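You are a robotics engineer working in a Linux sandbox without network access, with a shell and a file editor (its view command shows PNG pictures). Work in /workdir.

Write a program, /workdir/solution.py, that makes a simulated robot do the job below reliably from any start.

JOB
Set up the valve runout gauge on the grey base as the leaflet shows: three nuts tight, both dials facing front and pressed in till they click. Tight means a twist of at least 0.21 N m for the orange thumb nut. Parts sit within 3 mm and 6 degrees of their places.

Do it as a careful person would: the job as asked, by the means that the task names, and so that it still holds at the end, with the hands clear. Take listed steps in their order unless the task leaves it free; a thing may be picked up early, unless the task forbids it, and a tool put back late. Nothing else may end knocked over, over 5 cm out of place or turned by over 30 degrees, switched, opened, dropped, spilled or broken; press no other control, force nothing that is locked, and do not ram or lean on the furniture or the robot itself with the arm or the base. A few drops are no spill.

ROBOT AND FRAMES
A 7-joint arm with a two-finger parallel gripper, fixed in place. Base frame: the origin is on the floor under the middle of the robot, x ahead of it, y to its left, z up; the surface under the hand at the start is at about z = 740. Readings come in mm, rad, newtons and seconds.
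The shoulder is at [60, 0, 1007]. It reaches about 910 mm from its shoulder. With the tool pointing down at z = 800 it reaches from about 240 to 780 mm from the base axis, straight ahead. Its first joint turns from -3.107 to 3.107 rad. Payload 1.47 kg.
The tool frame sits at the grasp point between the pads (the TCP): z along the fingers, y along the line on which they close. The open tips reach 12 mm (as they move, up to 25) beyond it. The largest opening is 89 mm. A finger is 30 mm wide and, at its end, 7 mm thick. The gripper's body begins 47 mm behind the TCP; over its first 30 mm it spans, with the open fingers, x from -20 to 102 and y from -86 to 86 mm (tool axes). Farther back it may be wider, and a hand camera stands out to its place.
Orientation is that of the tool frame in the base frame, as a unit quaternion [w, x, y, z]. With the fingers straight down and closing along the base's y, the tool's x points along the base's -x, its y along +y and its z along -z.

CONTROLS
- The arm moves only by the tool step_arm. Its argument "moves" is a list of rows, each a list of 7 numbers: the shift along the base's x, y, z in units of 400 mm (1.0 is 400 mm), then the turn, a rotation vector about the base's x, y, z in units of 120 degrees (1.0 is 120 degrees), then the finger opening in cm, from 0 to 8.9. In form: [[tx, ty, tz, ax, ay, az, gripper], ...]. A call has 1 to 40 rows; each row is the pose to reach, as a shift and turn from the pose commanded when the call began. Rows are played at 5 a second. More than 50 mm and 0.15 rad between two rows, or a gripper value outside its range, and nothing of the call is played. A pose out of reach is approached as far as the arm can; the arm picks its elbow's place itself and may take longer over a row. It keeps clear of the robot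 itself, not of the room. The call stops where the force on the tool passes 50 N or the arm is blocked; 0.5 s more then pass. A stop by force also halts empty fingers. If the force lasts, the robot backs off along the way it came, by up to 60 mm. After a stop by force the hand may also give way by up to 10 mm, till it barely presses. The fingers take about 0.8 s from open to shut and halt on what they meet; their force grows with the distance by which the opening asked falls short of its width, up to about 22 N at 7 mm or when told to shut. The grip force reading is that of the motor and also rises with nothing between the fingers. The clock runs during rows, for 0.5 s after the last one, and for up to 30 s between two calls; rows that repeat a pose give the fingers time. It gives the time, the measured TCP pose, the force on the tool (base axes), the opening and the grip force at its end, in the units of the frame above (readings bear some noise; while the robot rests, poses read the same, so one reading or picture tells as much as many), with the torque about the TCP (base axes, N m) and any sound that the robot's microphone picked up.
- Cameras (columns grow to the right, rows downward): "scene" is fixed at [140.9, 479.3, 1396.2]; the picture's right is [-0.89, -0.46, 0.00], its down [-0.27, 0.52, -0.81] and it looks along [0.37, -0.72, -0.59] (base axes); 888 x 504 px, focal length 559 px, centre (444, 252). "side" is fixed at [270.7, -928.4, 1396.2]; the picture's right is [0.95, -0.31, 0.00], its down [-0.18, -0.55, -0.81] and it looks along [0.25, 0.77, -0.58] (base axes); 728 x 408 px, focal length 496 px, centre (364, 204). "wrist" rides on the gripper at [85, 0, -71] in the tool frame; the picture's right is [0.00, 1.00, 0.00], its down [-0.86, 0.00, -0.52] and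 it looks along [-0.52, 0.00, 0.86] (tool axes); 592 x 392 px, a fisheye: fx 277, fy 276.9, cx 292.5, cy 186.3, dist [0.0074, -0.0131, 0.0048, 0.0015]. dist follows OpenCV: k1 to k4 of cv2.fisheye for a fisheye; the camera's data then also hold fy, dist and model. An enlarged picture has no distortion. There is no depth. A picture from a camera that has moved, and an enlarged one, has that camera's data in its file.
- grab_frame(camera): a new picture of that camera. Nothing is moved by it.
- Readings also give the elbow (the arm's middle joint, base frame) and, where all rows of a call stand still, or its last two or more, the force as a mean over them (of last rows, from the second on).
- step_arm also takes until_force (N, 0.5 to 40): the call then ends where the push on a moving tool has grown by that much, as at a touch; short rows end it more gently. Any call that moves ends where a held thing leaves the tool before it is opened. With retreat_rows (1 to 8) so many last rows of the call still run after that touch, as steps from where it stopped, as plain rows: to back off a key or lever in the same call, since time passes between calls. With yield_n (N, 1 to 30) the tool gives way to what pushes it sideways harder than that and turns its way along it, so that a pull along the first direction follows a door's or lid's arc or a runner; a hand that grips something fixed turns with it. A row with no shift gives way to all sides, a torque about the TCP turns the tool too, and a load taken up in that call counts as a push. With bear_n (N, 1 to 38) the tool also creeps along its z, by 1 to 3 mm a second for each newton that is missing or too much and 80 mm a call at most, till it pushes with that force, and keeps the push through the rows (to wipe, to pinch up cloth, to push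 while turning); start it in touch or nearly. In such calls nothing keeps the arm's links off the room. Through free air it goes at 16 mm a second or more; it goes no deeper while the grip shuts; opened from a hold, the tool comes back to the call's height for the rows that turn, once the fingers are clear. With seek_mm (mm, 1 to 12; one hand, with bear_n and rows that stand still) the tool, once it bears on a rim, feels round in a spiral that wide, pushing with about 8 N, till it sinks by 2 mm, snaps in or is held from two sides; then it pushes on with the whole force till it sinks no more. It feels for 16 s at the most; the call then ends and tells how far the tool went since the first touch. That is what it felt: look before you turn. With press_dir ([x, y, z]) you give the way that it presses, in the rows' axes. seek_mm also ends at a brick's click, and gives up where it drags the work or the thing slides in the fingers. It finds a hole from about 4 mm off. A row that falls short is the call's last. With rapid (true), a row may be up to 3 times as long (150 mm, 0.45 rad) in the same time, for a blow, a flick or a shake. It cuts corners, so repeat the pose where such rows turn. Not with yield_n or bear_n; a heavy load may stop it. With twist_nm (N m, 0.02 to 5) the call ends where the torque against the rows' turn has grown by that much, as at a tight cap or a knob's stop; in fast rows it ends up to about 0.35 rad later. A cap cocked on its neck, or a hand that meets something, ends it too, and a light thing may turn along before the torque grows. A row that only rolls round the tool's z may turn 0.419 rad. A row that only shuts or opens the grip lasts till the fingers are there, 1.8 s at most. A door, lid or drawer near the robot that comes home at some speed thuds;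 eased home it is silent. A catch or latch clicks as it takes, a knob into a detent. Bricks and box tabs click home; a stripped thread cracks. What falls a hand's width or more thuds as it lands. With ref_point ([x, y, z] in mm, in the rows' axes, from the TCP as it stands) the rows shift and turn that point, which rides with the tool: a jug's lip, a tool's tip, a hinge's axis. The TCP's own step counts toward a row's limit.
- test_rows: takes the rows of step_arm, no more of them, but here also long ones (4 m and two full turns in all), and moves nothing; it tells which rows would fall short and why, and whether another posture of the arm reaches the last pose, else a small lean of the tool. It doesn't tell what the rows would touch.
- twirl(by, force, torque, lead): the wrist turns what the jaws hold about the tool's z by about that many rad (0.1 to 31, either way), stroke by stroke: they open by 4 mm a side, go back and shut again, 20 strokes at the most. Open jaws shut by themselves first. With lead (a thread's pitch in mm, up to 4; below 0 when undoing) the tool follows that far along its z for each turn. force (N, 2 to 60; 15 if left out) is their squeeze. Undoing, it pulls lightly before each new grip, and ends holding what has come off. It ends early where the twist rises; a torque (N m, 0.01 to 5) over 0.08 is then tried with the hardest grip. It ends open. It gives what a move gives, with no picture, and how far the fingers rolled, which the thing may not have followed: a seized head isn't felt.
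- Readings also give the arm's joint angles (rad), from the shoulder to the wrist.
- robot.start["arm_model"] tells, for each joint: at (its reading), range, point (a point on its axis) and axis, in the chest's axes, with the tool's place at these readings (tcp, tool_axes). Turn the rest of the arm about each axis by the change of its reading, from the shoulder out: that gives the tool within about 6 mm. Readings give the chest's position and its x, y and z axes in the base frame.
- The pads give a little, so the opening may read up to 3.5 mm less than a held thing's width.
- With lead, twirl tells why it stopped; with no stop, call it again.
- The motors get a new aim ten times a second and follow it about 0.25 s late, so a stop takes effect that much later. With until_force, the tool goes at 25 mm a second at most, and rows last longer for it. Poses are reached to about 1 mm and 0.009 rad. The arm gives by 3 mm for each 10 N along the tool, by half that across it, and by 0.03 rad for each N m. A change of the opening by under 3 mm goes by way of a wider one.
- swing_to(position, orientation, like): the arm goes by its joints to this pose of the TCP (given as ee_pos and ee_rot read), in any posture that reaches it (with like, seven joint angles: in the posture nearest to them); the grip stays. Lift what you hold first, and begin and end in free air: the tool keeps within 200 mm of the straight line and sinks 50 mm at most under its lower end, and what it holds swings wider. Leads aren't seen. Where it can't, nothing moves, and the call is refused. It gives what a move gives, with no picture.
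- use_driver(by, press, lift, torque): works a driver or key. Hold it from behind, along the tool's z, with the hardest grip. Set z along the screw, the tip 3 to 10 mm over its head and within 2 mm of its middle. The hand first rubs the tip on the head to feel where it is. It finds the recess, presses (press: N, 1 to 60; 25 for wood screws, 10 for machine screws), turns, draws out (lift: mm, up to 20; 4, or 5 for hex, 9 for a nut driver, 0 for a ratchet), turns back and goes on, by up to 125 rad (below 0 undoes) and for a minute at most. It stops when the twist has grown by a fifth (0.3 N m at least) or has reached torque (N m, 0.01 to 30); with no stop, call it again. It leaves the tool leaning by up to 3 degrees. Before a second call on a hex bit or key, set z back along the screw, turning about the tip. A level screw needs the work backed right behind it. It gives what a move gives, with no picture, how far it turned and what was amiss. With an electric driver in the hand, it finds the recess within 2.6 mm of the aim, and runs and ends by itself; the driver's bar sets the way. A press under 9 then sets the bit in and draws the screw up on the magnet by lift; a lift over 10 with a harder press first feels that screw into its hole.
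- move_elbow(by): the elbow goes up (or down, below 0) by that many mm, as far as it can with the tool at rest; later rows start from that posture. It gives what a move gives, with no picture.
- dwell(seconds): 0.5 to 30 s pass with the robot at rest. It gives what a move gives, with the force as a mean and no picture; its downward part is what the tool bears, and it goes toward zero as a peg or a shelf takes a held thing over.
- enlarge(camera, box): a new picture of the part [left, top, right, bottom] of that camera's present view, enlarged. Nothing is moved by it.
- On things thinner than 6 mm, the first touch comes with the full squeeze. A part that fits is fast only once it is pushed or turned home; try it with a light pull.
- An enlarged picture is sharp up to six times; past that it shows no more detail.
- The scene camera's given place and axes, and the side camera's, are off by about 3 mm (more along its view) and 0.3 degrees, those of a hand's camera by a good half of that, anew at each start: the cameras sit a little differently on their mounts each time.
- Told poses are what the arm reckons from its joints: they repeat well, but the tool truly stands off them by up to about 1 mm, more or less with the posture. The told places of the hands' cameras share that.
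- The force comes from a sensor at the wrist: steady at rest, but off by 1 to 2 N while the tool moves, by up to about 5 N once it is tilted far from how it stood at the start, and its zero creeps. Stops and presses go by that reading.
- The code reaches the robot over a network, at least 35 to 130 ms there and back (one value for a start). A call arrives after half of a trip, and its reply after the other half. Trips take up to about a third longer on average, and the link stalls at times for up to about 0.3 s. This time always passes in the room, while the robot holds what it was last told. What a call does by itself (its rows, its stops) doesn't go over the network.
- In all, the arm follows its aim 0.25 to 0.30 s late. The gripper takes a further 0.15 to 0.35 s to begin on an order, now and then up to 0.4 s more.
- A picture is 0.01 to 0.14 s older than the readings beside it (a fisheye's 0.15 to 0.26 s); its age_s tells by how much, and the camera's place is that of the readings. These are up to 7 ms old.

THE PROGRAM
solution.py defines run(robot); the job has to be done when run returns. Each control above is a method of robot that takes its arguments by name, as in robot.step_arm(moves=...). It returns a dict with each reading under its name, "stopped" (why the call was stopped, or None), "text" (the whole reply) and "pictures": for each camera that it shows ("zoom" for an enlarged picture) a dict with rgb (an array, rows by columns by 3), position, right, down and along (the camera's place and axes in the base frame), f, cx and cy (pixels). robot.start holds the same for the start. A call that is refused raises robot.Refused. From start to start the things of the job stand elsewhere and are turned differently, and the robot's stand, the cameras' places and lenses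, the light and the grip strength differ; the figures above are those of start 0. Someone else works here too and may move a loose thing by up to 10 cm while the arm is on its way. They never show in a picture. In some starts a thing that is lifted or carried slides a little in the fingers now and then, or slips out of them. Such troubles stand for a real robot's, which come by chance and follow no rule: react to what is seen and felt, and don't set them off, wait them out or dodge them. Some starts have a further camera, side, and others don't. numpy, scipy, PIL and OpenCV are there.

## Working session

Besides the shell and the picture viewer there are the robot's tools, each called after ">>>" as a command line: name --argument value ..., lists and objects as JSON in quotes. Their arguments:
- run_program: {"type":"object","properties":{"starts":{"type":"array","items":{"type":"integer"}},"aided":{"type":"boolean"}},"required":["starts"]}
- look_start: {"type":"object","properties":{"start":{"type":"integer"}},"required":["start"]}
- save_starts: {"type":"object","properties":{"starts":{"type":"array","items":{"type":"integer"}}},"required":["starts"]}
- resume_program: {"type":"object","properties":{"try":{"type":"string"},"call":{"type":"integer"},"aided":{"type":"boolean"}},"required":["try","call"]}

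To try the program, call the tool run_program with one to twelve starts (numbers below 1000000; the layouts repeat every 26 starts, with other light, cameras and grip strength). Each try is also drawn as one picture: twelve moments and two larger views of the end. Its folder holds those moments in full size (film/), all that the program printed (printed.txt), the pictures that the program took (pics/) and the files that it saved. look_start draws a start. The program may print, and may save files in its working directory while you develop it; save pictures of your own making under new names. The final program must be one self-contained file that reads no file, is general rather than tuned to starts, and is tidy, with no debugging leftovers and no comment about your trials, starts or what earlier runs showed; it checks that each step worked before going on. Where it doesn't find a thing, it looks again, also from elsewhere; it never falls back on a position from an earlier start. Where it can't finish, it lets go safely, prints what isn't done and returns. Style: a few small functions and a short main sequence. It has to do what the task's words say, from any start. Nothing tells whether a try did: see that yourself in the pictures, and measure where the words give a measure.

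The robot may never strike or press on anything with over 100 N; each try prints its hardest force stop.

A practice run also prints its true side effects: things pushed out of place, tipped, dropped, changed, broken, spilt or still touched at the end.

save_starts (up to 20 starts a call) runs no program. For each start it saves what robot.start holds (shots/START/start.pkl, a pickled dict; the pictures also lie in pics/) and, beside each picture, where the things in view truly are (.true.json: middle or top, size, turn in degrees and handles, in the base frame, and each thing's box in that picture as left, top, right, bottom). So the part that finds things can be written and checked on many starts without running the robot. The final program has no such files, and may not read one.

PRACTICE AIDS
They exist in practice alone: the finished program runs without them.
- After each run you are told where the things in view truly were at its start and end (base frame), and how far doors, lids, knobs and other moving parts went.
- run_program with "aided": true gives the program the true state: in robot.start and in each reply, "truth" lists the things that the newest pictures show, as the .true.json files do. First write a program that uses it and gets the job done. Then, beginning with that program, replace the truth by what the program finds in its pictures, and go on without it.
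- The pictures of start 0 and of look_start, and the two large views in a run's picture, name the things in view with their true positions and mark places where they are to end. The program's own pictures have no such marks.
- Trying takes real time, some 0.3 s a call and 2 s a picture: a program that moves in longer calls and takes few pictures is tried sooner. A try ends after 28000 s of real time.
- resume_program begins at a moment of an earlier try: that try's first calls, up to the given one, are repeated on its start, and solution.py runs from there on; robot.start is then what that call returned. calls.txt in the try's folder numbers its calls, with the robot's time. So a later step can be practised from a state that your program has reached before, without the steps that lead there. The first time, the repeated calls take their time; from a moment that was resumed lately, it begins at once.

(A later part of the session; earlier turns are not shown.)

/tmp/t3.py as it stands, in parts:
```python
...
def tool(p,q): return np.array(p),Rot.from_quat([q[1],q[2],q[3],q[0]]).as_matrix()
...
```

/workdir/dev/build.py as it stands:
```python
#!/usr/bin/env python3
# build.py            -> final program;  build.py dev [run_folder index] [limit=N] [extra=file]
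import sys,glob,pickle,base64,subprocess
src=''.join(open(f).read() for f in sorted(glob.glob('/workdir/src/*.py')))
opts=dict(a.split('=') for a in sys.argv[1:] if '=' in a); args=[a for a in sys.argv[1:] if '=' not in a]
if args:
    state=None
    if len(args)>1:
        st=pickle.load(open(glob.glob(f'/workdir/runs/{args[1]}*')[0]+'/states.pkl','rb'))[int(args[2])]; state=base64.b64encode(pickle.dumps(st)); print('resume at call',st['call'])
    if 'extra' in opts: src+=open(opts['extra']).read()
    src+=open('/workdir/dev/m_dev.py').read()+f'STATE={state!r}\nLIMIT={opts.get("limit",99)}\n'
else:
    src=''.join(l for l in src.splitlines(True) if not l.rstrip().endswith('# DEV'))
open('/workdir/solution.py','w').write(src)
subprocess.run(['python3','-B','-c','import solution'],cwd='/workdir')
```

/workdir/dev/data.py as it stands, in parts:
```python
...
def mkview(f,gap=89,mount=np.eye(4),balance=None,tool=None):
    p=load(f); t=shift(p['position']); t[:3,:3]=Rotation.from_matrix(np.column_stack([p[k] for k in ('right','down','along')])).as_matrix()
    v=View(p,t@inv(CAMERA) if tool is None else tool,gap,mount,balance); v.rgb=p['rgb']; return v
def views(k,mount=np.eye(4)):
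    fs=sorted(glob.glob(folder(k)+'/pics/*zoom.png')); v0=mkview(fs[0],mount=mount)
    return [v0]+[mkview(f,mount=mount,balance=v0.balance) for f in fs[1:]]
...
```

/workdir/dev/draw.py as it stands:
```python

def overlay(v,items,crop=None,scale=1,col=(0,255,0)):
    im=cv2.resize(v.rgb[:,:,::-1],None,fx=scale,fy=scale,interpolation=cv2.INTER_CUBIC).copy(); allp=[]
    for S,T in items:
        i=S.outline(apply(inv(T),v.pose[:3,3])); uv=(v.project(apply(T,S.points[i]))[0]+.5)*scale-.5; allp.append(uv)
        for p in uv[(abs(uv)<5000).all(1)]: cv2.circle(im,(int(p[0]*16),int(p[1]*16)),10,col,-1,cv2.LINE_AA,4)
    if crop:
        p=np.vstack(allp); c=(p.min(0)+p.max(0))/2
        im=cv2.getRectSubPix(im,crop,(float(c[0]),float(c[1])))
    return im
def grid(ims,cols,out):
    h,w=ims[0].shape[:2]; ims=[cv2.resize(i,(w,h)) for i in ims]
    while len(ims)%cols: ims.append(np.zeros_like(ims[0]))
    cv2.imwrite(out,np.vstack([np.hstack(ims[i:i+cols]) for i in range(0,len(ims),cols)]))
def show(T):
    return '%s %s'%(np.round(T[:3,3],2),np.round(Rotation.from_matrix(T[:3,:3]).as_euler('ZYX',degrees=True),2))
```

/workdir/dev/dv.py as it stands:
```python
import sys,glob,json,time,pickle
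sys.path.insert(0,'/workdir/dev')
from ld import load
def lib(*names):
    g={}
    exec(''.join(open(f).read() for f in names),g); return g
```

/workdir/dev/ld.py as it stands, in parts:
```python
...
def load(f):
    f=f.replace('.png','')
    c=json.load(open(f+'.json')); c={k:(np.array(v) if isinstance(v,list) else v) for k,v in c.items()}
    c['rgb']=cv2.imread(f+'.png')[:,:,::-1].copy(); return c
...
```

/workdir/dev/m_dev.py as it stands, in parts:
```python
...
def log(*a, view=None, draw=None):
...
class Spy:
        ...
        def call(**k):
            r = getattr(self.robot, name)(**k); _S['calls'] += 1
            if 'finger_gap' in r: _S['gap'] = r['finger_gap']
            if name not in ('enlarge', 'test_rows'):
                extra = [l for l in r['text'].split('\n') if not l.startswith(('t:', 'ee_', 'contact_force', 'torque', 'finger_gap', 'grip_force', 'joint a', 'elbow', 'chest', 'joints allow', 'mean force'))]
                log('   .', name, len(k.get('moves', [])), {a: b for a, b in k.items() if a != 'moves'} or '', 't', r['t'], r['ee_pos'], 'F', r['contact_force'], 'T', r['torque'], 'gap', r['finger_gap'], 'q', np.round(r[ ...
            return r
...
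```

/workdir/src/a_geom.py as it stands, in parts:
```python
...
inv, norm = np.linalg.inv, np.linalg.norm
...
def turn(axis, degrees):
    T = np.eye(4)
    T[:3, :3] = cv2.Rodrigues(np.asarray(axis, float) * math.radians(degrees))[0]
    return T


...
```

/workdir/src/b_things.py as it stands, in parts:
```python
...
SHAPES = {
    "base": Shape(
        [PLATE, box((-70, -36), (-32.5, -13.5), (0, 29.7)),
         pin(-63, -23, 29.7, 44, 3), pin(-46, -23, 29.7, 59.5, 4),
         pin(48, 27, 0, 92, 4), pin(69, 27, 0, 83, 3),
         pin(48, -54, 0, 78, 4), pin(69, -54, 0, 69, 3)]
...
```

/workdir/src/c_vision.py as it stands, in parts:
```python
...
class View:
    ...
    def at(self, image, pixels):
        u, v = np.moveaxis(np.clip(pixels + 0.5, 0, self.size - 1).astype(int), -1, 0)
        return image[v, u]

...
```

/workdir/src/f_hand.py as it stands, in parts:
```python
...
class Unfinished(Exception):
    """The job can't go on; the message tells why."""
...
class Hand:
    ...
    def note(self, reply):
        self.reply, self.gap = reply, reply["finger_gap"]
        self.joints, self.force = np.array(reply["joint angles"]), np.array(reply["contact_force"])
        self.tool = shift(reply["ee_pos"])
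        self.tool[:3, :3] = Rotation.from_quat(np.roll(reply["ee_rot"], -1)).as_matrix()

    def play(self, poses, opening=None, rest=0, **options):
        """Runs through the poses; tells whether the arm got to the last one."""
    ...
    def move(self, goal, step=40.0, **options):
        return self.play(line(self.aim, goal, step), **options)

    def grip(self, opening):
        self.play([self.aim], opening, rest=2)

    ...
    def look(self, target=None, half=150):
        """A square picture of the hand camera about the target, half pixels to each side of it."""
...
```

>>> resume_program --try "010_start4" --call 131

```text
start 4: the program ran to its end; ended at 885 s after 137 calls; force stops 1, the hardest at 50 N; side effects: none; picture: runs/012_start4/film.png
truly, at the start (base frame, mm): blue vee block middle [506.0, 23.0, 755.0], turned -106.0 degrees; blue vee block middle [367.0, 34.0, 755.0], turned 72.0 degrees; red end stop middle [452.0, -55.0, 759.0], turned 93.0 degrees; master valve middle [851.0, 175.0, 751.0], turned 14.0 degrees; yellow roller arm middle [603.0, 119.0, 751.0], turned 10.0 degrees; tall black spacer middle [451.0, 18.0, 773.0], turned -60.0 degrees; green dial arm middle [524.0, -185.0, 747.0], turned -89.0 degrees; short brass spacer middle [611.0, 28.0, 766.0], turned -38.0 degrees; green dial arm middle [508.0, 169.0, 747.0], turned -51.0 degrees; dial indicator middle [539.0, -84.0, 749.0], turned 53.0 degrees; dial indicator middle [419.0, -143.0, 749.0], turned -146.0 degrees; orange thumb nut middle [722.0, -253.0, 748.0], turned -66.0 degrees; orange thumb nut middle [655.0, -321.0, 748.0], turned -24.0 degrees; orange thumb nut middle [728.0, -354.0, 748.0], turned 90.0 degrees; dial holder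 middle [498.0, -325.0, 763.0], turned -90.0 degrees
truly, at the end (base frame, mm): blue vee block middle [678.0, -156.0, 771.0], turned 90.0 degrees; blue vee block middle [678.0, -76.0, 771.0], turned 90.0 degrees; red end stop middle [678.0, -191.0, 775.0], turned 90.0 degrees; master valve middle [678.0, -114.0, 782.0], turned -91.0 degrees; yellow roller arm middle [648.0, -98.0, 797.0], turned -90.0 degrees; tall black spacer middle [726.0, -49.0, 789.0], turned -149.0 degrees; green dial arm middle [712.0, -130.0, 815.0], turned -91.0 degrees; short brass spacer middle [726.0, -130.0, 782.0], turned 83.0 degrees; green dial arm middle [711.0, -49.0, 829.0], turned -90.0 degrees; dial indicator middle [679.0, -129.0, 831.0], turned -90.0 degrees; dial indicator middle [676.0, -49.0, 844.0], turned -90.0 degrees; orange thumb nut middle [632.0, -99.0, 812.0], turned -89.0 degrees; orange thumb nut middle [726.0, -130.0, 830.0], turned -36.0 degrees; orange thumb nut middle [711.0, 18.0, 754.0], turned -91.0 degrees; valve rest middle [703.0, 93.0, 753.0], turned -90.0 degrees; leaflet middle [875.0, -150.0, 873.0], turned -91.0 degrees
```

```bash
cd /workdir && grep -v 'look\|   \. step_arm [0-9]*  t' runs/012_start4/log.txt | sed 's/; the commanded pose.*//; s/the force on the tool changed by as much as was asked/FORCE/' | cut -c1-230
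```

```text
131 === install 6 black real 0
131 plan black 8.0 steps 1 tested 1826 w 20 polar [ 15.  -0. -88.] [  1. -15.  -4.] grip [ 7.  0. 69.]
133 take black 0.90 [-0.56 -0.60 -0.02 | -0.01 -0.00 -0.36]
135    . step_arm 4 {'until_force': 8} t 462.20 [450.7, 10.8, 808.9] F [-0.1, 0.6, 0.6] T [-0.11, -0.03, 0.0] gap 29.50 q [-0.   0.1 -0.1  2.5  0.4  0.7 -2. ] 
136 gripped 19.40 20 [-0.1  0.9  0.4]
138 held 0.98 [-1.23 0.07 1.19 | 0.22 0.33 0.06]
140 held 0.88 [0.07 -0.08 0.91 | -0.24 0.28 -0.06]
140 owner 0.98 [0.12 -0.00 -0.01 | -0.00 -0.00 -0.01]
141 above [0.22 0.20 95.44 | -0.12 -0.08 0.04]
142    . step_arm 10 {'until_force': 8} t 477.50 [719.4, -49.7, 825.5] F [-3.4, -0.3, 1.0] T [0.05, 0.0, 0.03] gap 19.40 q [ 0.   0.6 -0.1  1.6  0.1  0.6 -0.2] stopped in row 10: FORCE
142 lowered [-1.28 -0.60 -1.96 | 0.01 -0.08 -0.06] [-3.4 -0.3  1. ]
145 check 0.97 [-0.34 -0.33 -1.26 | 0.06 -0.00 -0.07]
145 === install 7 brass real 47
145 plan brass 7.5 steps 1 tested 1312 w 20 polar [-30.   2. -86.] [ 20. -22. 138.] grip [-11.   0.  42.]
147 take brass 0.95 [0.24 -1.75 -0.05 | -0.00 -0.00 0.43]
149    . step_arm 4 {'until_force': 8} t 491.70 [613.8, 38.4, 781.3] F [-0.6, -0.8, -0.4] T [0.07, -0.09, 0.06] gap 29.50 q [ 0.3  0.6 -0.   1.8 -0.6  1.  -0.9] 
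150 gripped 19.40 20 [-0.4 -0.8 -0.1]
152 held 0.74 [0.32 0.04 0.28 | 0.12 -0.21 -0.06]
155 held 0.72 [-0.50 -0.00 -0.12 | -0.03 0.29 0.02]
155 owner 0.92 [0.39 -0.06 -0.35 | 0.01 -0.01 -0.09]
156 above [2.08 0.28 80.48 | 0.09 0.03 0.27]
157    . step_arm 9 {'until_force': 8} t 510.40 [716.7, -135.2, 797.6] F [0.0, -1.7, 0.9] T [0.0, 0.05, 0.0] gap 19.40 q [-0.1  0.7 -0.3  1.7  1.   0.6  1.6] stopped in row 9: FORCE
157 lowered [1.28 -0.22 0.38 | -0.25 -0.18 -0.07] [ 0.  -1.7  0.9]
160 check 0.96 [1.29 0.83 -0.56 | -0.59 0.00 -0.02]
160 === install 8 arm real 103
160 plan arm 5.6 steps 1 tested 2 w 22 polar [  0.   0. -23.] [ -0.   0. -11.] grip [-15.   0.  30.]
162 take arm 0.98 [-0.82 -0.36 0.04 | -0.00 0.06 -0.01]
164    . step_arm 4 {'until_force': 8} t 524.80 [524.2, -184.5, 770.1] F [-0.2, 0.2, 0.3] T [-0.02, -0.05, 0.0] gap 32.40 q [-0.2  0.4 -0.2  2.1  0.1  0.6 -0.5] 
165 gripped 22.00 22 [0.1 0.5 0.2]
167 held 1.00 [-0.21 -0.14 0.26 | -0.11 -0.28 -0.03]
169 held 0.98 [0.13 -0.14 -0.27 | -0.11 -0.04 0.02]
169 owner 0.99 [-0.13 0.22 0.02 | 0.03 -0.00 -0.00]
170 above [0.83 1.00 29.17 | -0.35 0.04 -0.18]
171    . step_arm 4 {'until_force': 8} t 535.40 [712.0, -129.8, 837.8] F [-3.9, 0.7, 5.8] T [0.01, 0.05, 0.01] gap 22.00 q [-0.1  0.8 -0.1  1.2  0.1  1.1 -0.2] 
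171 lowered [0.13 0.30 -0.13 | -0.35 0.04 -0.18] [-3.9  0.7  5.8]
174 check 1.00 [0.00 -0.03 -0.33 | 0.25 -3.84 -0.16]
174 === install 9 arm real 137
174 plan arm 5.6 steps 1 tested 2 w 22 polar [ -0.   0. -19.] [-0.  0. -4.] grip [-15.   0.  30.]
176 take arm 0.98 [-0.36 -0.36 0.01 | -0.01 0.02 -0.30]
178    . step_arm 4 {'until_force': 8} t 547.70 [507.7, 169.9, 770.4] F [-0.1, 0.3, 0.2] T [-0.04, -0.05, 0.0] gap 32.00 q [ 0.3  0.4  0.1  2.2 -0.1  0.6 -0.3] 
179 gripped 22.00 22 [-0.1  0.   0.5]
181 held 0.99 [-0.26 -0.16 0.28 | -0.13 -0.20 -0.22]
183 held 0.99 [0.01 -0.29 -0.54 | -0.24 -0.24 -0.05]
183 owner 0.97 [-0.09 0.09 0.02 | 0.01 0.01 -0.03]
184 above [0.03 1.17 29.09 | -0.38 0.07 0.11]
185    . step_arm 4 {'until_force': 8} t 558.60 [711.9, -49.2, 865.6] F [-0.6, -0.1, -0.5] T [-0.03, -0.02, 0.01] gap 22.00 q [-0.   0.7 -0.1  1.3  0.1  1.1 -0.1] stopped in row 4: FORCE
185 lowered [0.13 -0.23 13.39 | -0.38 0.07 0.11] [-0.6 -0.1 -0.5]
186    . step_arm 2 {'until_force': 8} t 560.30 [712.0, -49.0, 852.8] F [-0.4, -0.6, 0.8] T [-0.03, -0.04, 0.0] gap 22.00 q [-0.   0.7 -0.1  1.3  0.1  1.1 -0.1] stopped in row 2: FORCE
186 lowered [0.23 -0.03 0.59 | -0.26 0.07 -0.24] [-0.4 -0.6  0.8]
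189 check 0.99 [-0.20 0.05 -0.25 | 0.10 -3.57 -0.33]
189 === install 10 nut real 172
189 plan nut 7.0 steps 1 tested 6 w 28 polar [  0.  -0. -28.] [ -0.   0. -11.] grip [-0.  0. 28.]
191 take nut 0.98 [-1.06 -0.28 -0.03 | 0.01 0.00 -0.07]
193    . step_arm 4 {'until_force': 8} t 572.10 [655.1, -320.4, 767.6] F [-0.2, 0.3, 0.5] T [-0.02, -0.04, 0.01] gap 38.20 q [-0.4  1.  -0.1  1.2  0.1  1.  -0.6] 
194 gripped 28.10 28 [-0.3  0.4  0.7]
196 held 0.70 [0.03 -0.10 0.33 | -0.09 1.07 0.00]
198 held 0.73 [-0.43 -0.11 0.00 | -0.11 0.50 0.00]
198 owner 0.96 [-0.33 -0.03 -0.11 | 0.02 -0.00 0.05]
199 above [-0.00 0.92 14.97 | 0.24 0.25 -0.06]
200    . step_arm 2 {'until_force': 8} t 582.10 [726.8, -130.7, 857.0] F [-1.9, -1.8, 1.1] T [-0.06, -0.09, 0.02] gap 28.10 q [-0.2  0.9 -0.1  1.   0.1  1.3 -0.2] stopped in row 2: FORCE
200 lowered [-0.20 -1.18 7.07 | 0.13 0.25 -0.06] [-1.9 -1.8  1.1]
201    . twirl 0 {'by': 31, 'force': 15, 'torque': 0.3, 'lead': 1.25} t 646.20 [726.1, -130.5, 853.2] F [-0.3, 0.2, 0.4] T [-0.02, -0.06, -0.01] gap 41.80 q [ 0.1  1.  -0.5  1.   0.4  1.3  2.8] fingers rolled: 18.85 strokes: 7
202    . twirl 0 {'by': 31, 'force': 15, 'torque': 0.3, 'lead': 1.25} t 708.40 [726.5, -130.9, 849.5] F [-0.7, 0.5, 0.2] T [-0.06, -0.11, 0.0] gap 41.80 q [ 0.1  0.9 -0.5  1.   0.4  1.3  2.8] fingers rolled: 15.708 strokes: 6
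203    . twirl 0 {'by': 31, 'force': 15, 'torque': 0.3, 'lead': 1.25} t 742.60 [726.2, -130.8, 849.7] F [-0.7, 0.4, 0.3] T [-0.04, -0.13, 0.01] gap 41.80 q [-0.2  0.9 -0.   1.1  0.   1.2  0.2] fingers rolled: 3.299 strokes: 4 stop
206 check 1.00 [-0.05 0.21 0.22 | 0.26 0.49 0.08]
206 === install 11 nut real 502
206 plan nut 15.6 steps 2 tested 9 w 28 polar [ -1. -15.   2.] [ -9.  12. 141.] grip [ 1.  0. 31.]
208 take nut 0.97 [-0.88 0.08 -0.00 | 0.00 -0.01 -0.07]
210    . step_arm 4 {'until_force': 8} t 753.50 [726.9, -353.2, 771.0] F [-0.5, -0.2, -0.2] T [0.03, -0.11, 0.04] gap 37.40 q [-0.4  1.1 -0.1  1.   0.1  0.8  0. ] 
211 gripped 27.70 28 [-0.1 -0.1  0.2]
213 held 0.97 [-0.55 -0.15 1.02 | -0.12 0.14 -0.03]
215 held 0.95 [-1.06 -0.14 0.41 | -0.11 0.93 -0.03]
216 above [0.04 0.01 2.66 | -0.08 -0.03 0.09]
217    . step_arm 1 {'until_force': 8} t 766.00 [479.7, 159.5, 771.3] F [-1.0, 0.3, 0.4] T [-0.04, -0.14, 0.05] gap 27.70 q [ 0.6  0.4 -0.2  2.1 -0.1  0.8  2.6] stopped in row 1: FORCE
217 lowered [0.44 0.21 -1.54 | -0.08 -0.03 0.09] [-1.   0.3  0.4]
220 check 0.96 [-0.39 -1.01 0.01 | 0.64 -0.44 -0.01]
220 plan nut 7.0 steps 1 tested 7 w 28 polar [ -0.   0. -69.] [-0.  0. -4.] grip [-0.  0. 28.]
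222 take nut 1.00 [-0.85 -1.72 -0.02 | 0.00 -0.00 -0.05]
224    . step_arm 4 {'until_force': 8} t 781.40 [478.7, 158.2, 767.4] F [-0.3, 0.5, 0.3] T [-0.04, -0.06, 0.0] gap 37.40 q [ 0.2  0.3  0.2  2.3 -0.1  0.5 -1.1] 
225 gripped 28.10 28 [-0.5  0.5  0.2]
227 held 0.97 [-0.98 -0.05 1.29 | -0.03 1.41 0.00]
229 held 0.91 [0.79 -0.16 -0.48 | -0.14 -0.11 0.00]
229 owner 0.97 [0.13 0.21 0.00 | 0.01 -0.00 -0.01]
230 above [-1.06 0.31 14.80 | 0.00 -0.16 0.00]
231    . step_arm 2 {'until_force': 8} t 792.80 [726.3, -49.4, 871.5] F [1.1, 0.0, -2.7] T [-0.17, -0.15, 0.01] gap 28.10 q [-0.   0.8 -0.1  1.1  0.1  1.2 -0.1] stopped in row 2: FORCE
231 lowered [-1.16 -0.59 7.20 | -0.23 -0.16 -0.11] [ 1.1  0.  -2.7]
232    . twirl 0 {'by': 31, 'force': 15, 'torque': 0.3, 'lead': 1.25} t 808.10 [723.2, -48.0, 872.9] F [0.5, 0.2, 0.1] T [-0.03, 0.02, 0.01] gap 0.00 q [-0.   0.8 -0.1  1.1  0.1  1.3 -0.1] stops so far: 1, the hardest at 50 N stop
235 check 0.36 [-0.40 -1.42 0.37 | -0.78 -0.58 -0.02]
235 === install 12 dial real 638
235 plan dial 11.5 steps 1 tested 2 w 42 polar [ -13.  -27. -154.] [ 13. -59. -12.] grip [-23.  -0.   1.]
237 take dial 0.90 [1.54 -0.52 0.03 | -0.00 -0.00 -0.93]
239    . step_arm 4 {'until_force': 8} t 823.50 [527.4, -75.3, 770.6] F [-0.2, -0.9, -0.3] T [0.12, -0.06, 0.08] gap 51.80 q [-0.3  0.3  0.1  2.4 -1.7  0.2 -1.1] stops so far: 1, the hardest at 50 N
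240 gripped 41.80 42 [-0.3 -1.1 -0.3]
242 held 0.83 [0.55 0.09 -1.20 | -0.08 -1.16 0.05]
244 held 0.76 [-0.11 -0.09 -0.01 | 0.06 0.17 -0.02]
244 owner 1.00 [-0.85 0.65 -0.10 | -0.00 -0.00 0.01]
245 above [-0.48 0.38 38.76 | 0.02 -0.20 0.32]
246    . step_arm 5 {'until_force': 30} t 838.10 [656.7, -129.7, 845.6] F [1.6, -3.2, 6.4] T [-0.04, 0.03, 0.17] gap 41.80 q [-1.5  1.1  1.2  2.1 -2.8  0.4  1.7] heard: snap stops so far: 1, the hardest at 50 N
246 lowered [0.82 -0.02 -1.24 | -0.27 -0.04 0.14] [ 1.6 -3.2  6.4]
249 check 0.91 [0.44 0.69 0.08 | -0.10 -1.12 0.46]
249 === install 13 dial real 696
249 plan dial 12.0 steps 1 tested 6 w 42 polar [  16.   25. -147.] [  5. -60. 175.] grip [-23.   0.   1.]
251    . swing_to 0 {'position': [565.6, -119.7, 999.8], 'orientation': [-0.002, 0.863, 0.0, 0.505], 'like': [-0.23446324119069398, 0.3, 0.0, 1.6, 0.0, 1.2, -0.4486665832408105]} t 849.80 [565.3, -119.6, 999.2] F [-0.2, -1.7, 0.1]
253 take dial 0.99 [0.10 0.50 0.01 | -0.01 -0.00 -0.26]
255    . step_arm 4 {'until_force': 8} t 860.40 [428.8, -156.7, 772.1] F [-0.5, 2.1, 1.3] T [-0.35, -0.14, 0.09] gap 51.50 q [ 1.5 -1.  -1.9  2.  -0.7  1.3 -2.1] stops so far: 1, the hardest at 50 N
256 gripped 41.80 42 [-0.3  2.2  1.2]
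258 held 0.91 [-0.88 0.20 0.85 | -0.16 -1.69 0.29]
262 held 0.94 [0.42 0.10 -0.79 | -0.02 0.71 0.06]
262 owner 0.00 [0.00 0.00 0.00 | -0.00 0.00 0.00]
263 above [0.54 0.01 38.66 | -0.01 -0.14 -0.22]
264    . step_arm 5 {'until_force': 30} t 880.20 [654.2, -49.4, 861.0] F [-3.2, -0.3, 9.3] T [0.14, -0.08, 0.18] gap 41.80 q [ 0.9  0.5 -0.9  2.2  2.7  0.5  0.8] stops so far: 1, the hardest at 50 N
264 lowered [0.14 -0.39 -0.54 | 0.04 -0.71 -0.06] [-3.2 -0.3  9.3]
267 check 0.99 [-0.88 -0.11 -1.76 | -0.20 -0.86 -0.09]
267 end real 771
```

View /workdir/runs/012_start4/film.png

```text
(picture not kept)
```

```bash
cd /workdir && grep '^\(229\|23[0-4]\|199\|200\|203\) ' runs/012_start4/log.txt | cut -c1-700; cat > dev/shown.py <<'E'
# shown.py run_prefix call... : overlays of the logged fits
from data import *
f=glob.glob(f'/workdir/runs/{sys.argv[1]}*')[0]; V=pickle.load(open(f+'/views.pkl','rb')); ims=[]
pics=sorted(glob.glob(f+'/pics/*zoom.png')); keys=sorted(V)
def view_of(c):
    for p in pics:
        cam=load(p)
        if norm(cam['position']-V[c]['pose'][:3,3])<8 and abs(int(p.split('/')[-1][:-9])-c+off)<1: 
            v=mkview(p,V[c]['gap'],balance=V[c]['balance'],tool=V[c]['tool']); v.pose=V[c]['pose']; return v
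off=keys[0]-int(pics[0].split('/')[-1][:-9])
if __name__=='__main__':
    size=int(os.environ.get('S',500))
    for c in map(int,sys.argv[2:]):
        v=view_of(c); im=overlay(v,[(SHAPES[k],T) for _,k,T in V[c]['draw']]) if V[c]['draw'] and not os.environ.get('RAW') else v.rgb[:,:,::-1].copy()
        cv2.putText(im,str(c),(5,20),0,0.7,(255,255,255),2); ims.append(cv2.resize(im,(size,size),interpolation=cv2.INTER_AREA))
    grid(ims,min(len(ims),1500//size),'/tmp/a.png')
E
cd dev && python3 shown.py 012 198 229 235 244 262 267
```

```text
199    . step_arm 3  t 580.70 [727.0, -128.6, 864.9] F [-0.4, 0.4, 0.2] T [-0.07, -0.07, 0.01] gap 28.10 q [-0.2  0.9 -0.1  1.   0.1  1.3 -0.2] 
199 above [-0.00 0.92 14.97 | 0.24 0.25 -0.06]
200    . step_arm 2 {'until_force': 8} t 582.10 [726.8, -130.7, 857.0] F [-1.9, -1.8, 1.1] T [-0.06, -0.09, 0.02] gap 28.10 q [-0.2  0.9 -0.1  1.   0.1  1.3 -0.2] stopped in row 2: the force on the tool changed by as much as was asked; the commanded pose now lies on the row's line, as far along as the tool got
200 lowered [-0.20 -1.18 7.07 | 0.13 0.25 -0.06] [-1.9 -1.8  1.1]
203    . twirl 0 {'by': 31, 'force': 15, 'torque': 0.3, 'lead': 1.25} t 742.60 [726.2, -130.8, 849.7] F [-0.7, 0.4, 0.3] T [-0.04, -0.13, 0.01] gap 41.80 q [-0.2  0.9 -0.   1.1  0.   1.2  0.2] fingers rolled: 3.299 strokes: 4 stopped: the twist at the wrist rose to the torque asked for
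229 look [ 85.8   -0.32 -71.03]
229 held 0.91 [0.79 -0.16 -0.48 | -0.14 -0.11 0.00]
229 owner 0.97 [0.13 0.21 0.00 | 0.01 -0.00 -0.01]
230    . step_arm 3  t 791.60 [726.4, -48.5, 879.1] F [-0.4, 0.6, -0.3] T [-0.08, -0.06, 0.01] gap 28.10 q [-0.   0.8 -0.1  1.1  0.1  1.2 -0.1] 
230 above [-1.06 0.31 14.80 | 0.00 -0.16 0.00]
231    . step_arm 2 {'until_force': 8} t 792.80 [726.3, -49.4, 871.5] F [1.1, 0.0, -2.7] T [-0.17, -0.15, 0.01] gap 28.10 q [-0.   0.8 -0.1  1.1  0.1  1.2 -0.1] stopped in row 2: the force on the tool changed by as much as was asked; the commanded pose now lies on the row's line, as far along as the tool got
231 lowered [-1.16 -0.59 7.20 | -0.23 -0.16 -0.11] [ 1.1  0.  -2.7]
232    . twirl 0 {'by': 31, 'force': 15, 'torque': 0.3, 'lead': 1.25} t 808.10 [723.2, -48.0, 872.9] F [0.5, 0.2, 0.1] T [-0.03, 0.02, 0.01] gap 0.00 q [-0.   0.8 -0.1  1.1  0.1  1.3 -0.1] stops so far: 1, the hardest at 50 N stopped: the force on the tool passed its limit at 50 N (the readings are from after the stop); the commanded pose is now the measured one fingers rolled: 3.142 strokes: 2
233    . step_arm 3  t 809.90 [722.4, -47.5, 872.7] F [-0.4, 0.5, 0.1] T [-0.07, -0.08, 0.02] gap 38.20 q [-0.   0.8 -0.1  1.1  0.1  1.3 -0.1] stops so far: 1, the hardest at 50 N
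234    . step_arm 8  t 812.10 [725.0, -48.5, 932.1] F [-0.4, 0.7, -0.1] T [-0.08, -0.09, 0.02] gap 38.20 q [-0.   0.8 -0.1  0.9  0.1  1.4 -0.1] stops so far: 1, the hardest at 50 NTraceback (most recent call last):
  File "/workdir/dev/shown.py", line 14, in <module>
    v=view_of(c); im=overlay(v,[(SHAPES[k],T) for _,k,T in V[c]['draw']]) if V[c]['draw'] and not os.environ.get('RAW') else v.rgb[:,:,::-1].copy()
                     ~~~~~~~^^^^^^^^^^^^^^^^^^^^^^^^^^^^^^^^^^^^^^^^^^^^^
  File "<string>", line 1097, in overlay
AttributeError: 'NoneType' object has no attribute 'rgb'
```

View /tmp/a.png

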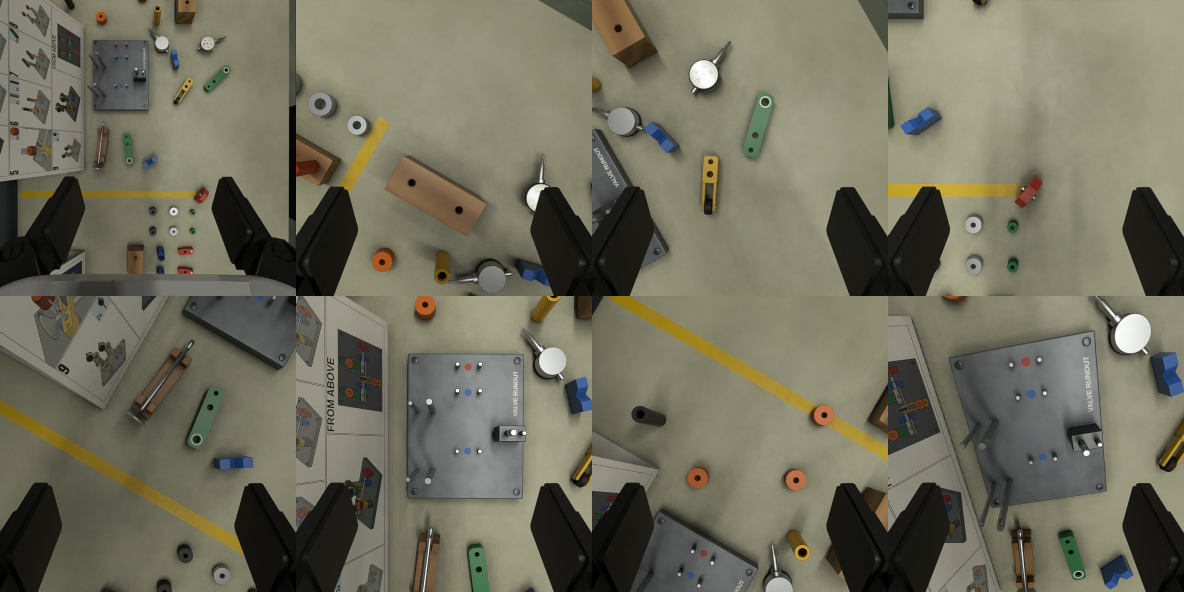

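```bash
cd /workdir/dev && ls ../runs/012_start4/pics | head -8; cat > shown.py <<'E'
# shown.py run_prefix call... : overlays of the logged fits (env S=size, RAW=1, Z=zoom)
from data import *
class Run:
    def __init__(s,name):
        s.f=glob.glob(f'/workdir/runs/{name}*')[0]; s.V=pickle.load(open(s.f+'/views.pkl','rb'))
        s.pics={int(p.split('/')[-1][:-9]):p for p in glob.glob(s.f+'/pics/*zoom.png')}
        s.off=0 if min(s.V) in s.pics and max(s.V) in s.pics else min(s.V)-min(s.pics)
    def view(s,c):
        V=s.V[c]; v=mkview(s.pics[c-s.off],V['gap'],balance=V['balance'],tool=V['tool']); v.pose=V['pose']; return v
if __name__=='__main__':
    size=int(os.environ.get('S',500)); ims=[]; zoom=float(os.environ.get('Z',1))
    for a in sys.argv[1:]:
        if '_' in a or a.startswith('0'): r=Run(a); continue
        c=int(a); v=r.view(c); items=[(SHAPES[k],T) for _,k,T in r.V[c]['draw']]
        if zoom>1: im=overlay(v,items[:1],crop=(592,592),scale=zoom)
        else: im=overlay(v,items) if items and not os.environ.get('RAW') else v.rgb[:,:,::-1].copy()
        cv2.putText(im,str(c),(5,20),0,0.7,(255,255,255),2); ims.append(cv2.resize(im,(size,size),interpolation=cv2.INTER_AREA))
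    grid(ims,min(len(ims),1500//size),'/tmp/a.png')
E
rm /tmp/a.png; python3 shown.py 012 198 229 235 244 262 267
```

```text
160_zoom.json
160_zoom.png
162_zoom.json
162_zoom.png
167_zoom.json
167_zoom.png
170_zoom.json
170_zoom.pngTraceback (most recent call last):
  File "/workdir/dev/shown.py", line 14, in <module>
    c=int(a); v=r.view(c); items=[(SHAPES[k],T) for _,k,T in r.V[c]['draw']]
                ~~~~~~^^^
  File "/workdir/dev/shown.py", line 9, in view
    V=s.V[c]; v=mkview(s.pics[c-s.off],V['gap'],balance=V['balance'],tool=V['tool']); v.pose=V['pose']; return v
                       ~~~~~~^^^^^^^^^
KeyError: 225
```

```bash
cd /workdir/dev && python3 - <<'E'
s=open('shown.py').read()
s=s.replace("        s.off=0 if min(s.V) in s.pics and max(s.V) in s.pics else min(s.V)-min(s.pics)\n","        s.pics=dict(zip(sorted(s.V),[s.pics[k] for k in sorted(s.pics)]))\n").replace("s.pics[c-s.off]","s.pics[c]")
open('shown.py','w').write(s)
E
python3 shown.py 012 198 229 235 244 262 267
```

```text
(no output)
```

View /tmp/a.png

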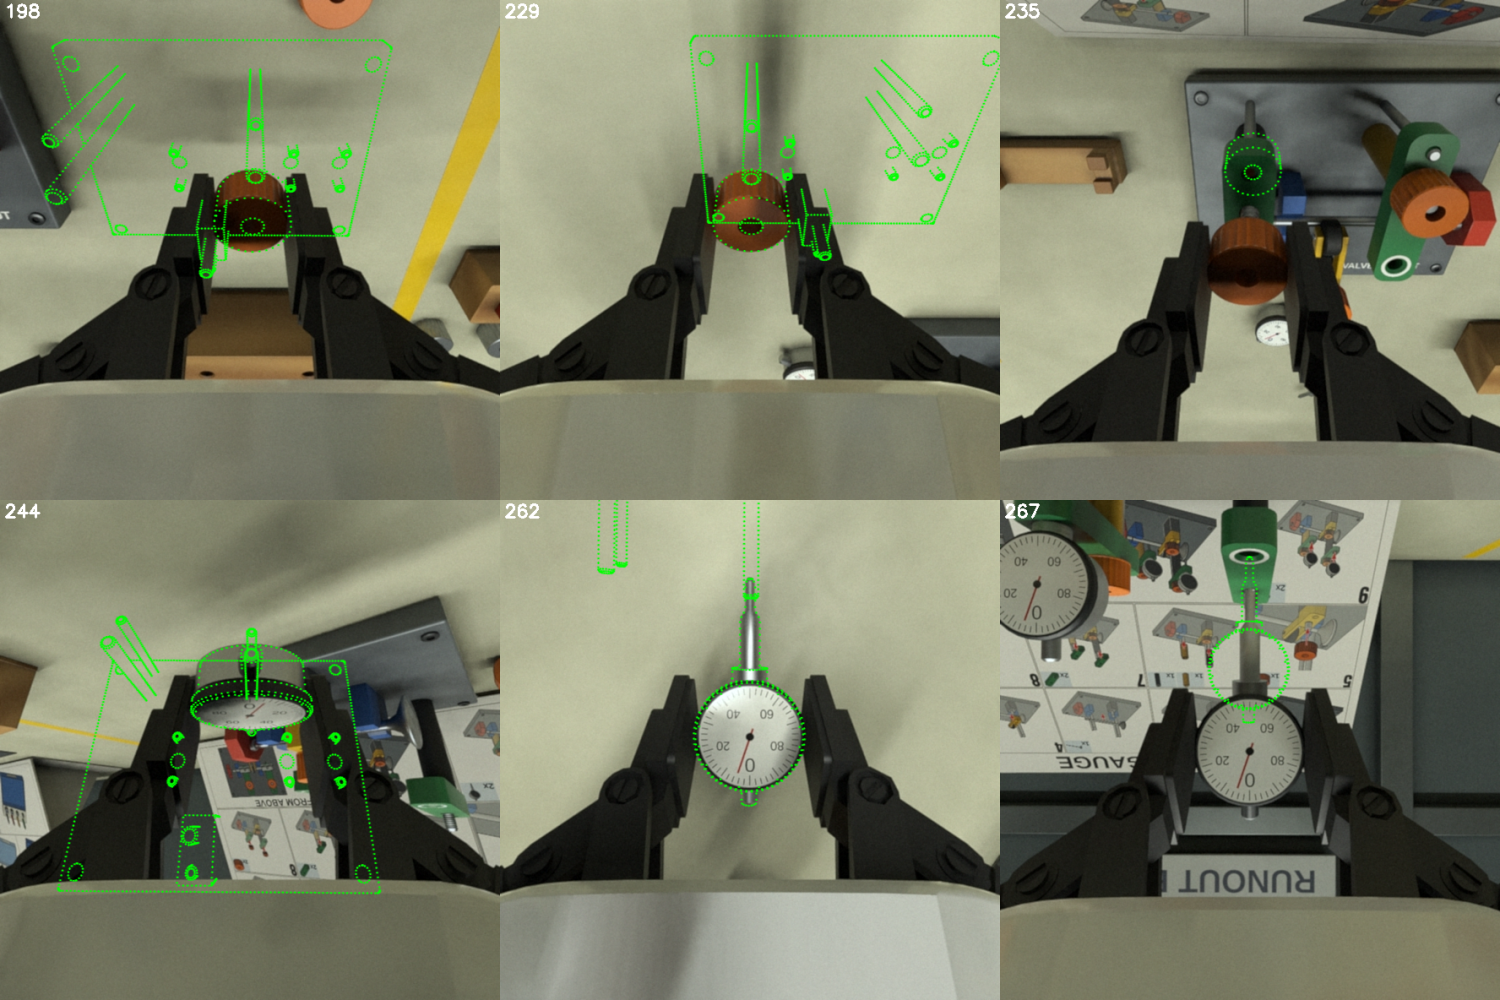

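```bash
cd /workdir/dev && python3 - <<'E'
s=open('shown.py').read()
s=s.replace("        s.pics=dict(zip(sorted(s.V),[s.pics[k] for k in sorted(s.pics)]))\n","""        ps=[s.pics[k] for k in sorted(s.pics)]; at=lambda p: np.array(json.load(open(p[:-3]+'json'))['position'])
        while norm(at(ps[0])-s.V[min(s.V)]['pose'][:3,3])>8: ps.pop(0)
        s.pics=dict(zip(sorted(s.V),ps))
""")
open('shown.py','w').write(s)
E
python3 shown.py 012 198 229 235 244 262 267
```

```text
(no output)
```

View /tmp/a.png

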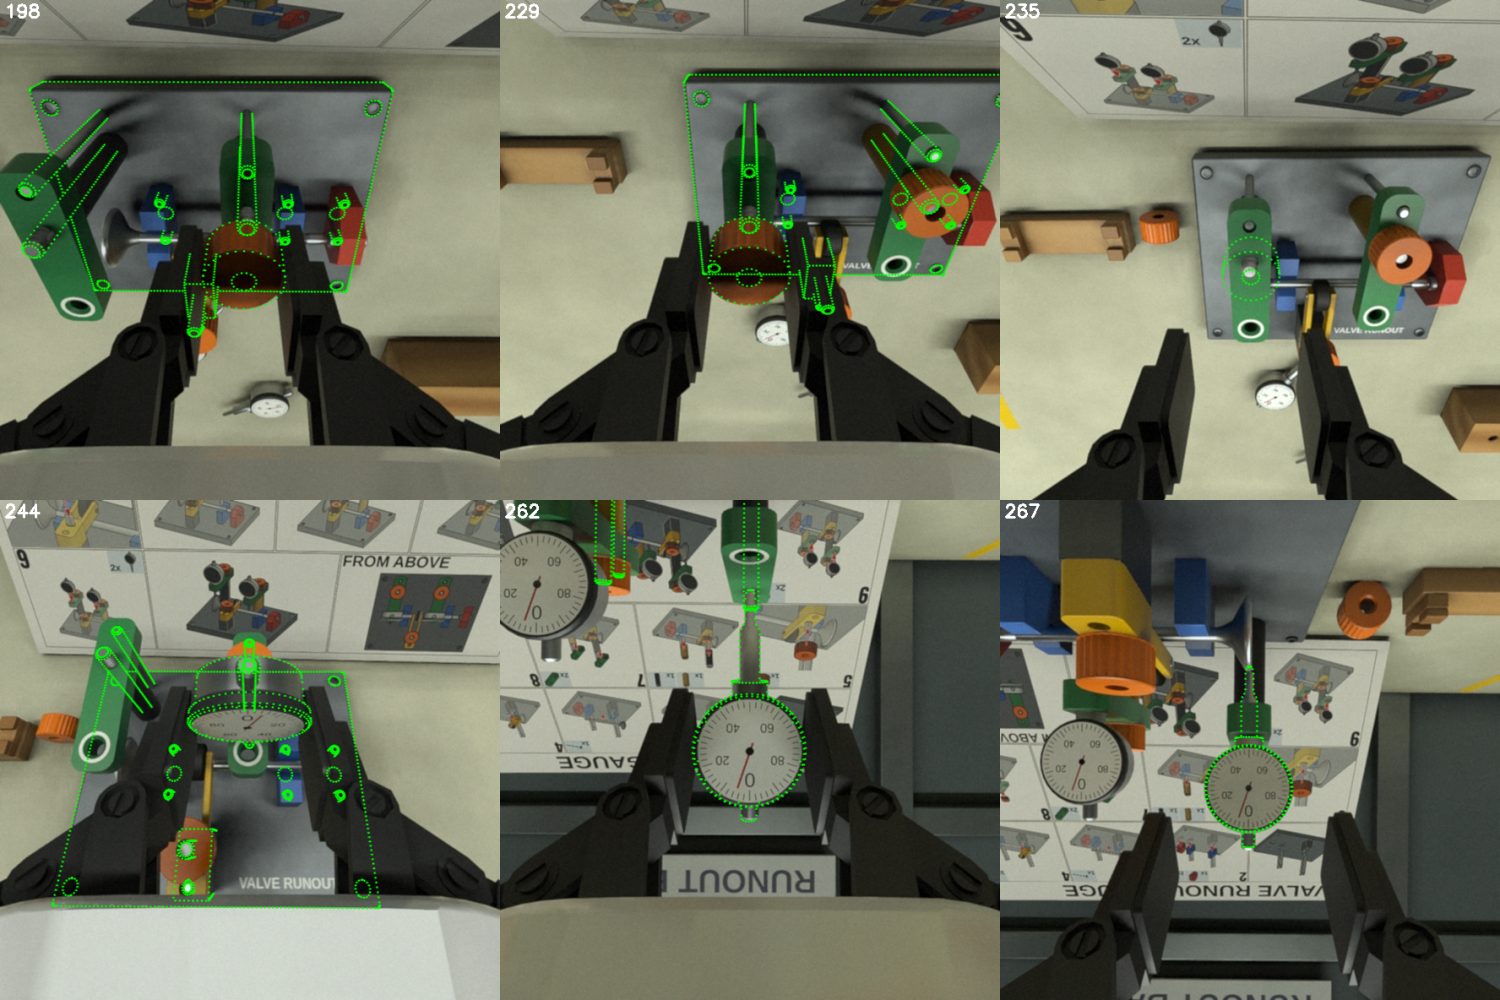

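```bash
cd /workdir && head -3 runs/012_start4/calls.txt; grep -n twirl runs/012_start4/calls.txt; cat > /tmp/x.py <<'E'


def install(hand, scene, kind, seat):
    hand.aim = hand.tool; hand.opening = 0
    snap = lambda: log('snap', draw=[(scene.base.shape, scene.base.pose)]) if hand.look(hand.tool[:3, 3] + (0, 0, -18), 60) else 0
    snap()
    for k in range(6):
        hand.move(hand.aim @ turn(Z, 30), rest=2)
    snap()
    hand.grip(40)
    hand.play([hand.aim], rest=3)
    snap()
    hand.move(hand.aim @ turn(Z, -90)); hand.move(hand.aim @ turn(Z, -90), rest=3)
    snap()
    hand.grip(0)
    hand.play([hand.aim], rest=3)
    snap()
    raise Unfinished('test')
E
dev/build.py dev 012_start4 11 extra=/tmp/x.py
```

```text
1 4.4 s step_arm
2 4.5 s enlarge
3 11.7 s step_arm
126:126 347.4 s twirl
127:127 410.8 s twirl
128:128 445.6 s twirl
201:201 646.2 s twirl
202:202 708.4 s twirl
203:203 742.6 s twirl
232:232 808.1 s twirl
resume at call 206
```

>>> resume_program --try "012_start4" --call 231

```text
start 4: the program ran to its end; ended at 819 s after 17 calls; force stops 0; side effects: runout nut2 is still touched; picture: runs/013_start4/film.png
truly, at the start (base frame, mm): blue vee block middle [506.0, 23.0, 755.0], turned -106.0 degrees; blue vee block middle [367.0, 34.0, 755.0], turned 72.0 degrees; red end stop middle [452.0, -55.0, 759.0], turned 93.0 degrees; master valve middle [851.0, 175.0, 751.0], turned 14.0 degrees; yellow roller arm middle [603.0, 119.0, 751.0], turned 10.0 degrees; tall black spacer middle [451.0, 18.0, 773.0], turned -60.0 degrees; green dial arm middle [524.0, -185.0, 747.0], turned -89.0 degrees; short brass spacer middle [611.0, 28.0, 766.0], turned -38.0 degrees; green dial arm middle [508.0, 169.0, 747.0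], turned -51.0 degrees; dial indicator middle [539.0, -84.0, 749.0], turned 53.0 degrees; dial indicator middle [419.0, -143.0, 749.0], turned -146.0 degrees; orange thumb nut middle [722.0, -253.0, 748.0], turned -66.0 degrees; orange thumb nut middle [655.0, -321.0, 748.0], turned -24.0 degrees; orange thumb nut middle [728.0, -354.0, 748.0], turned 90.0 degrees; dial holder middle [498.0, -325.0, 763.0], turned -90.0 degrees
truly, at the end (base frame, mm): blue vee block middle [678.0, -156.0, 771.0], turned 90.0 degrees; blue vee block middle [678.0, -76.0, 771.0], turned 90.0 degrees; red end stop middle [678.0, -191.0, 775.0], turned 90.0 degrees; master valve middle [678.0, -114.0, 782.0], turned -90.0 degrees; yellow roller arm middle [648.0, -98.0, 797.0], turned -90.0 degrees; tall black spacer middle [726.0, -49.0, 789.0], turned -149.0 degrees; green dial arm middle [712.0, -130.0, 815.0], turned -91.0 degrees; short brass spacer middle [726.0, -130.0, 782.0], turned 83.0 degrees; green dial arm middle [711.0, -49.0, 829.0], turned -90.0 degrees; dial indicator middle [539.0, -84.0, 749.0], turned 53.0 degrees; dial indicator middle [419.0, -143.0, 749.0], turned -146.0 degrees; orange thumb nut middle [632.0, -99.0, 812.0], turned -89.0 degrees; orange thumb nut middle [726.0, -130.0, 830.0], turned -36.0 degrees; orange thumb nut middle [726.0, -49.0, 852.0], turned 92.0 degrees; leaflet middle [875.0, -150.0, 873.0], turned -91.0 degrees; valve rest middle [703.0, 90.0, 753.0], turned -90.0 degrees
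ll
    _install(hand, scene, kind, seat); _save(hand, scene)
    ~~~~~~~~^^^^^^^^^^^^^^^^^^^^^^^^^
  File "solution.py", line 1119, in install
    raise Unfinished('test')
<run_path>.Unfinished: test
```

```bash
cd /workdir && grep '   \. ' runs/013_start0/log.txt runs/013_start4/log.txt 2>/dev/null | cut -d: -f2- | cut -c1-200; cd dev; python3 - <<'E'
from data import *
fs=sorted(glob.glob('/workdir/runs/013_start4/pics/*zoom.png'))[-5:]
grid([cv2.resize(cv2.imread(f),(300,300)) for f in fs],5,'/tmp/a.png')
E
```

```text
208    . step_arm 7  t 795.00 [726.5, -49.4, 873.0] F [-0.1, -1.7, -0.1] T [-0.11, -0.11, 0.02] gap 28.10 q [ 0.   0.8 -0.2  1.1  0.2  1.2  0.4] 
209    . step_arm 7  t 797.00 [726.7, -49.4, 873.2] F [-1.3, -1.8, -0.6] T [-0.1, -0.05, 0.01] gap 28.10 q [ 0.1  0.8 -0.3  1.1  0.2  1.2  0.9] 
210    . step_arm 7  t 799.00 [726.6, -49.1, 873.3] F [-1.1, -1.2, 0.0] T [-0.1, -0.06, 0.01] gap 28.10 q [ 0.1  0.8 -0.4  1.1  0.3  1.2  1.4] 
211    . step_arm 7  t 801.00 [726.7, -49.1, 873.1] F [-0.8, -0.2, -0.2] T [-0.08, -0.08, 0.02] gap 28.10 q [ 0.2  0.9 -0.5  1.1  0.4  1.3  1.9] 
212    . step_arm 7  t 803.00 [726.5, -49.1, 873.1] F [-0.6, 0.5, -0.3] T [-0.11, -0.09, 0.01] gap 28.10 q [ 0.2  0.9 -0.5  1.1  0.4  1.3  2.3] 
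213    . step_arm 7  t 805.00 [726.6, -49.2, 873.1] F [-0.5, 0.5, -0.1] T [-0.05, -0.1, 0.01] gap 28.10 q [ 0.3  0.9 -0.6  1.1  0.5  1.3  2.8] 
215    . step_arm 3  t 806.80 [726.6, -49.3, 873.2] F [-0.4, 0.5, 0.0] T [-0.07, -0.09, 0.01] gap 40.00 q [ 0.3  0.9 -0.6  1.1  0.5  1.3  2.8] 
216    . step_arm 4  t 808.20 [726.6, -49.3, 873.2] F [-0.5, 0.6, 0.0] T [-0.08, -0.1, 0.0] gap 40.00 q [ 0.3  0.9 -0.6  1.1  0.5  1.3  2.8] 
218    . step_arm 13  t 811.50 [727.0, -49.2, 873.5] F [-0.5, 0.8, 0.4] T [-0.12, -0.1, 0.01] gap 40.00 q [ 0.1  0.8 -0.3  1.1  0.3  1.2  1.4] 
219    . step_arm 16  t 815.30 [727.0, -48.6, 873.6] F [-0.2, 0.7, 0.1] T [-0.08, -0.06, 0.01] gap 40.00 q [-0.   0.8 -0.1  1.1  0.1  1.2 -0.1] 
221    . step_arm 3  t 817.30 [727.0, -49.5, 874.0] F [-0.1, -1.8, 0.2] T [-0.15, -0.05, 0.01] gap 28.10 q [-0.   0.8 -0.1  1.1  0.1  1.2 -0.1] 
222    . step_arm 4  t 818.70 [727.0, -49.5, 874.0] F [-0.1, -1.9, 0.2] T [-0.14, -0.06, 0.0] gap 28.10 q [-0.   0.8 -0.1  1.1  0.1  1.2 -0.1] 
```

View /tmp/a.png

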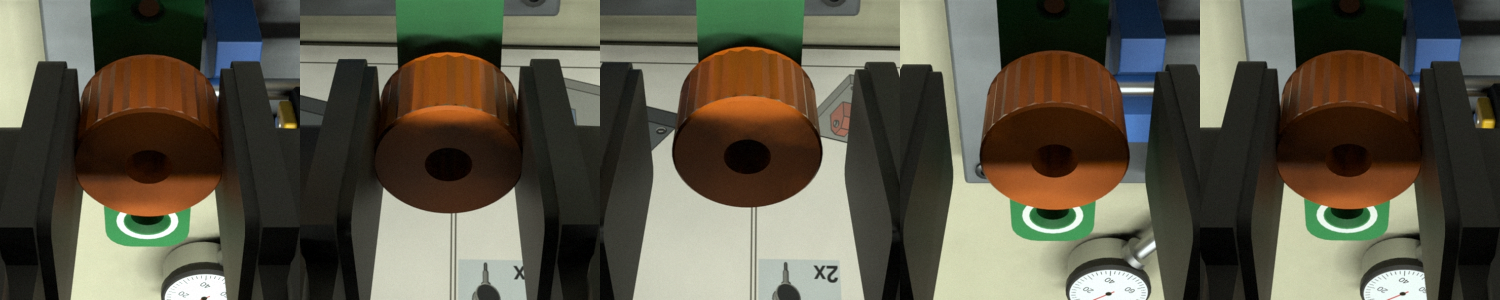

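```bash
cd /workdir && cat > /tmp/x.py <<'E'


def install(hand, scene, kind, seat):
    hand.aim = hand.tool; hand.opening = 0
    snap = lambda: log('snap', draw=[(scene.base.shape, scene.base.pose)]) if hand.look(hand.tool[:3, 3] + (0, 0, -18), 60) else 0
    for k in range(3):
        hand.note(hand.robot.twirl(by=3.1, force=15, torque=0.3, lead=1.25))
        snap()
    raise Unfinished('test')
E
dev/build.py dev 012_start4 11 extra=/tmp/x.py
```

```text
resume at call 206
```

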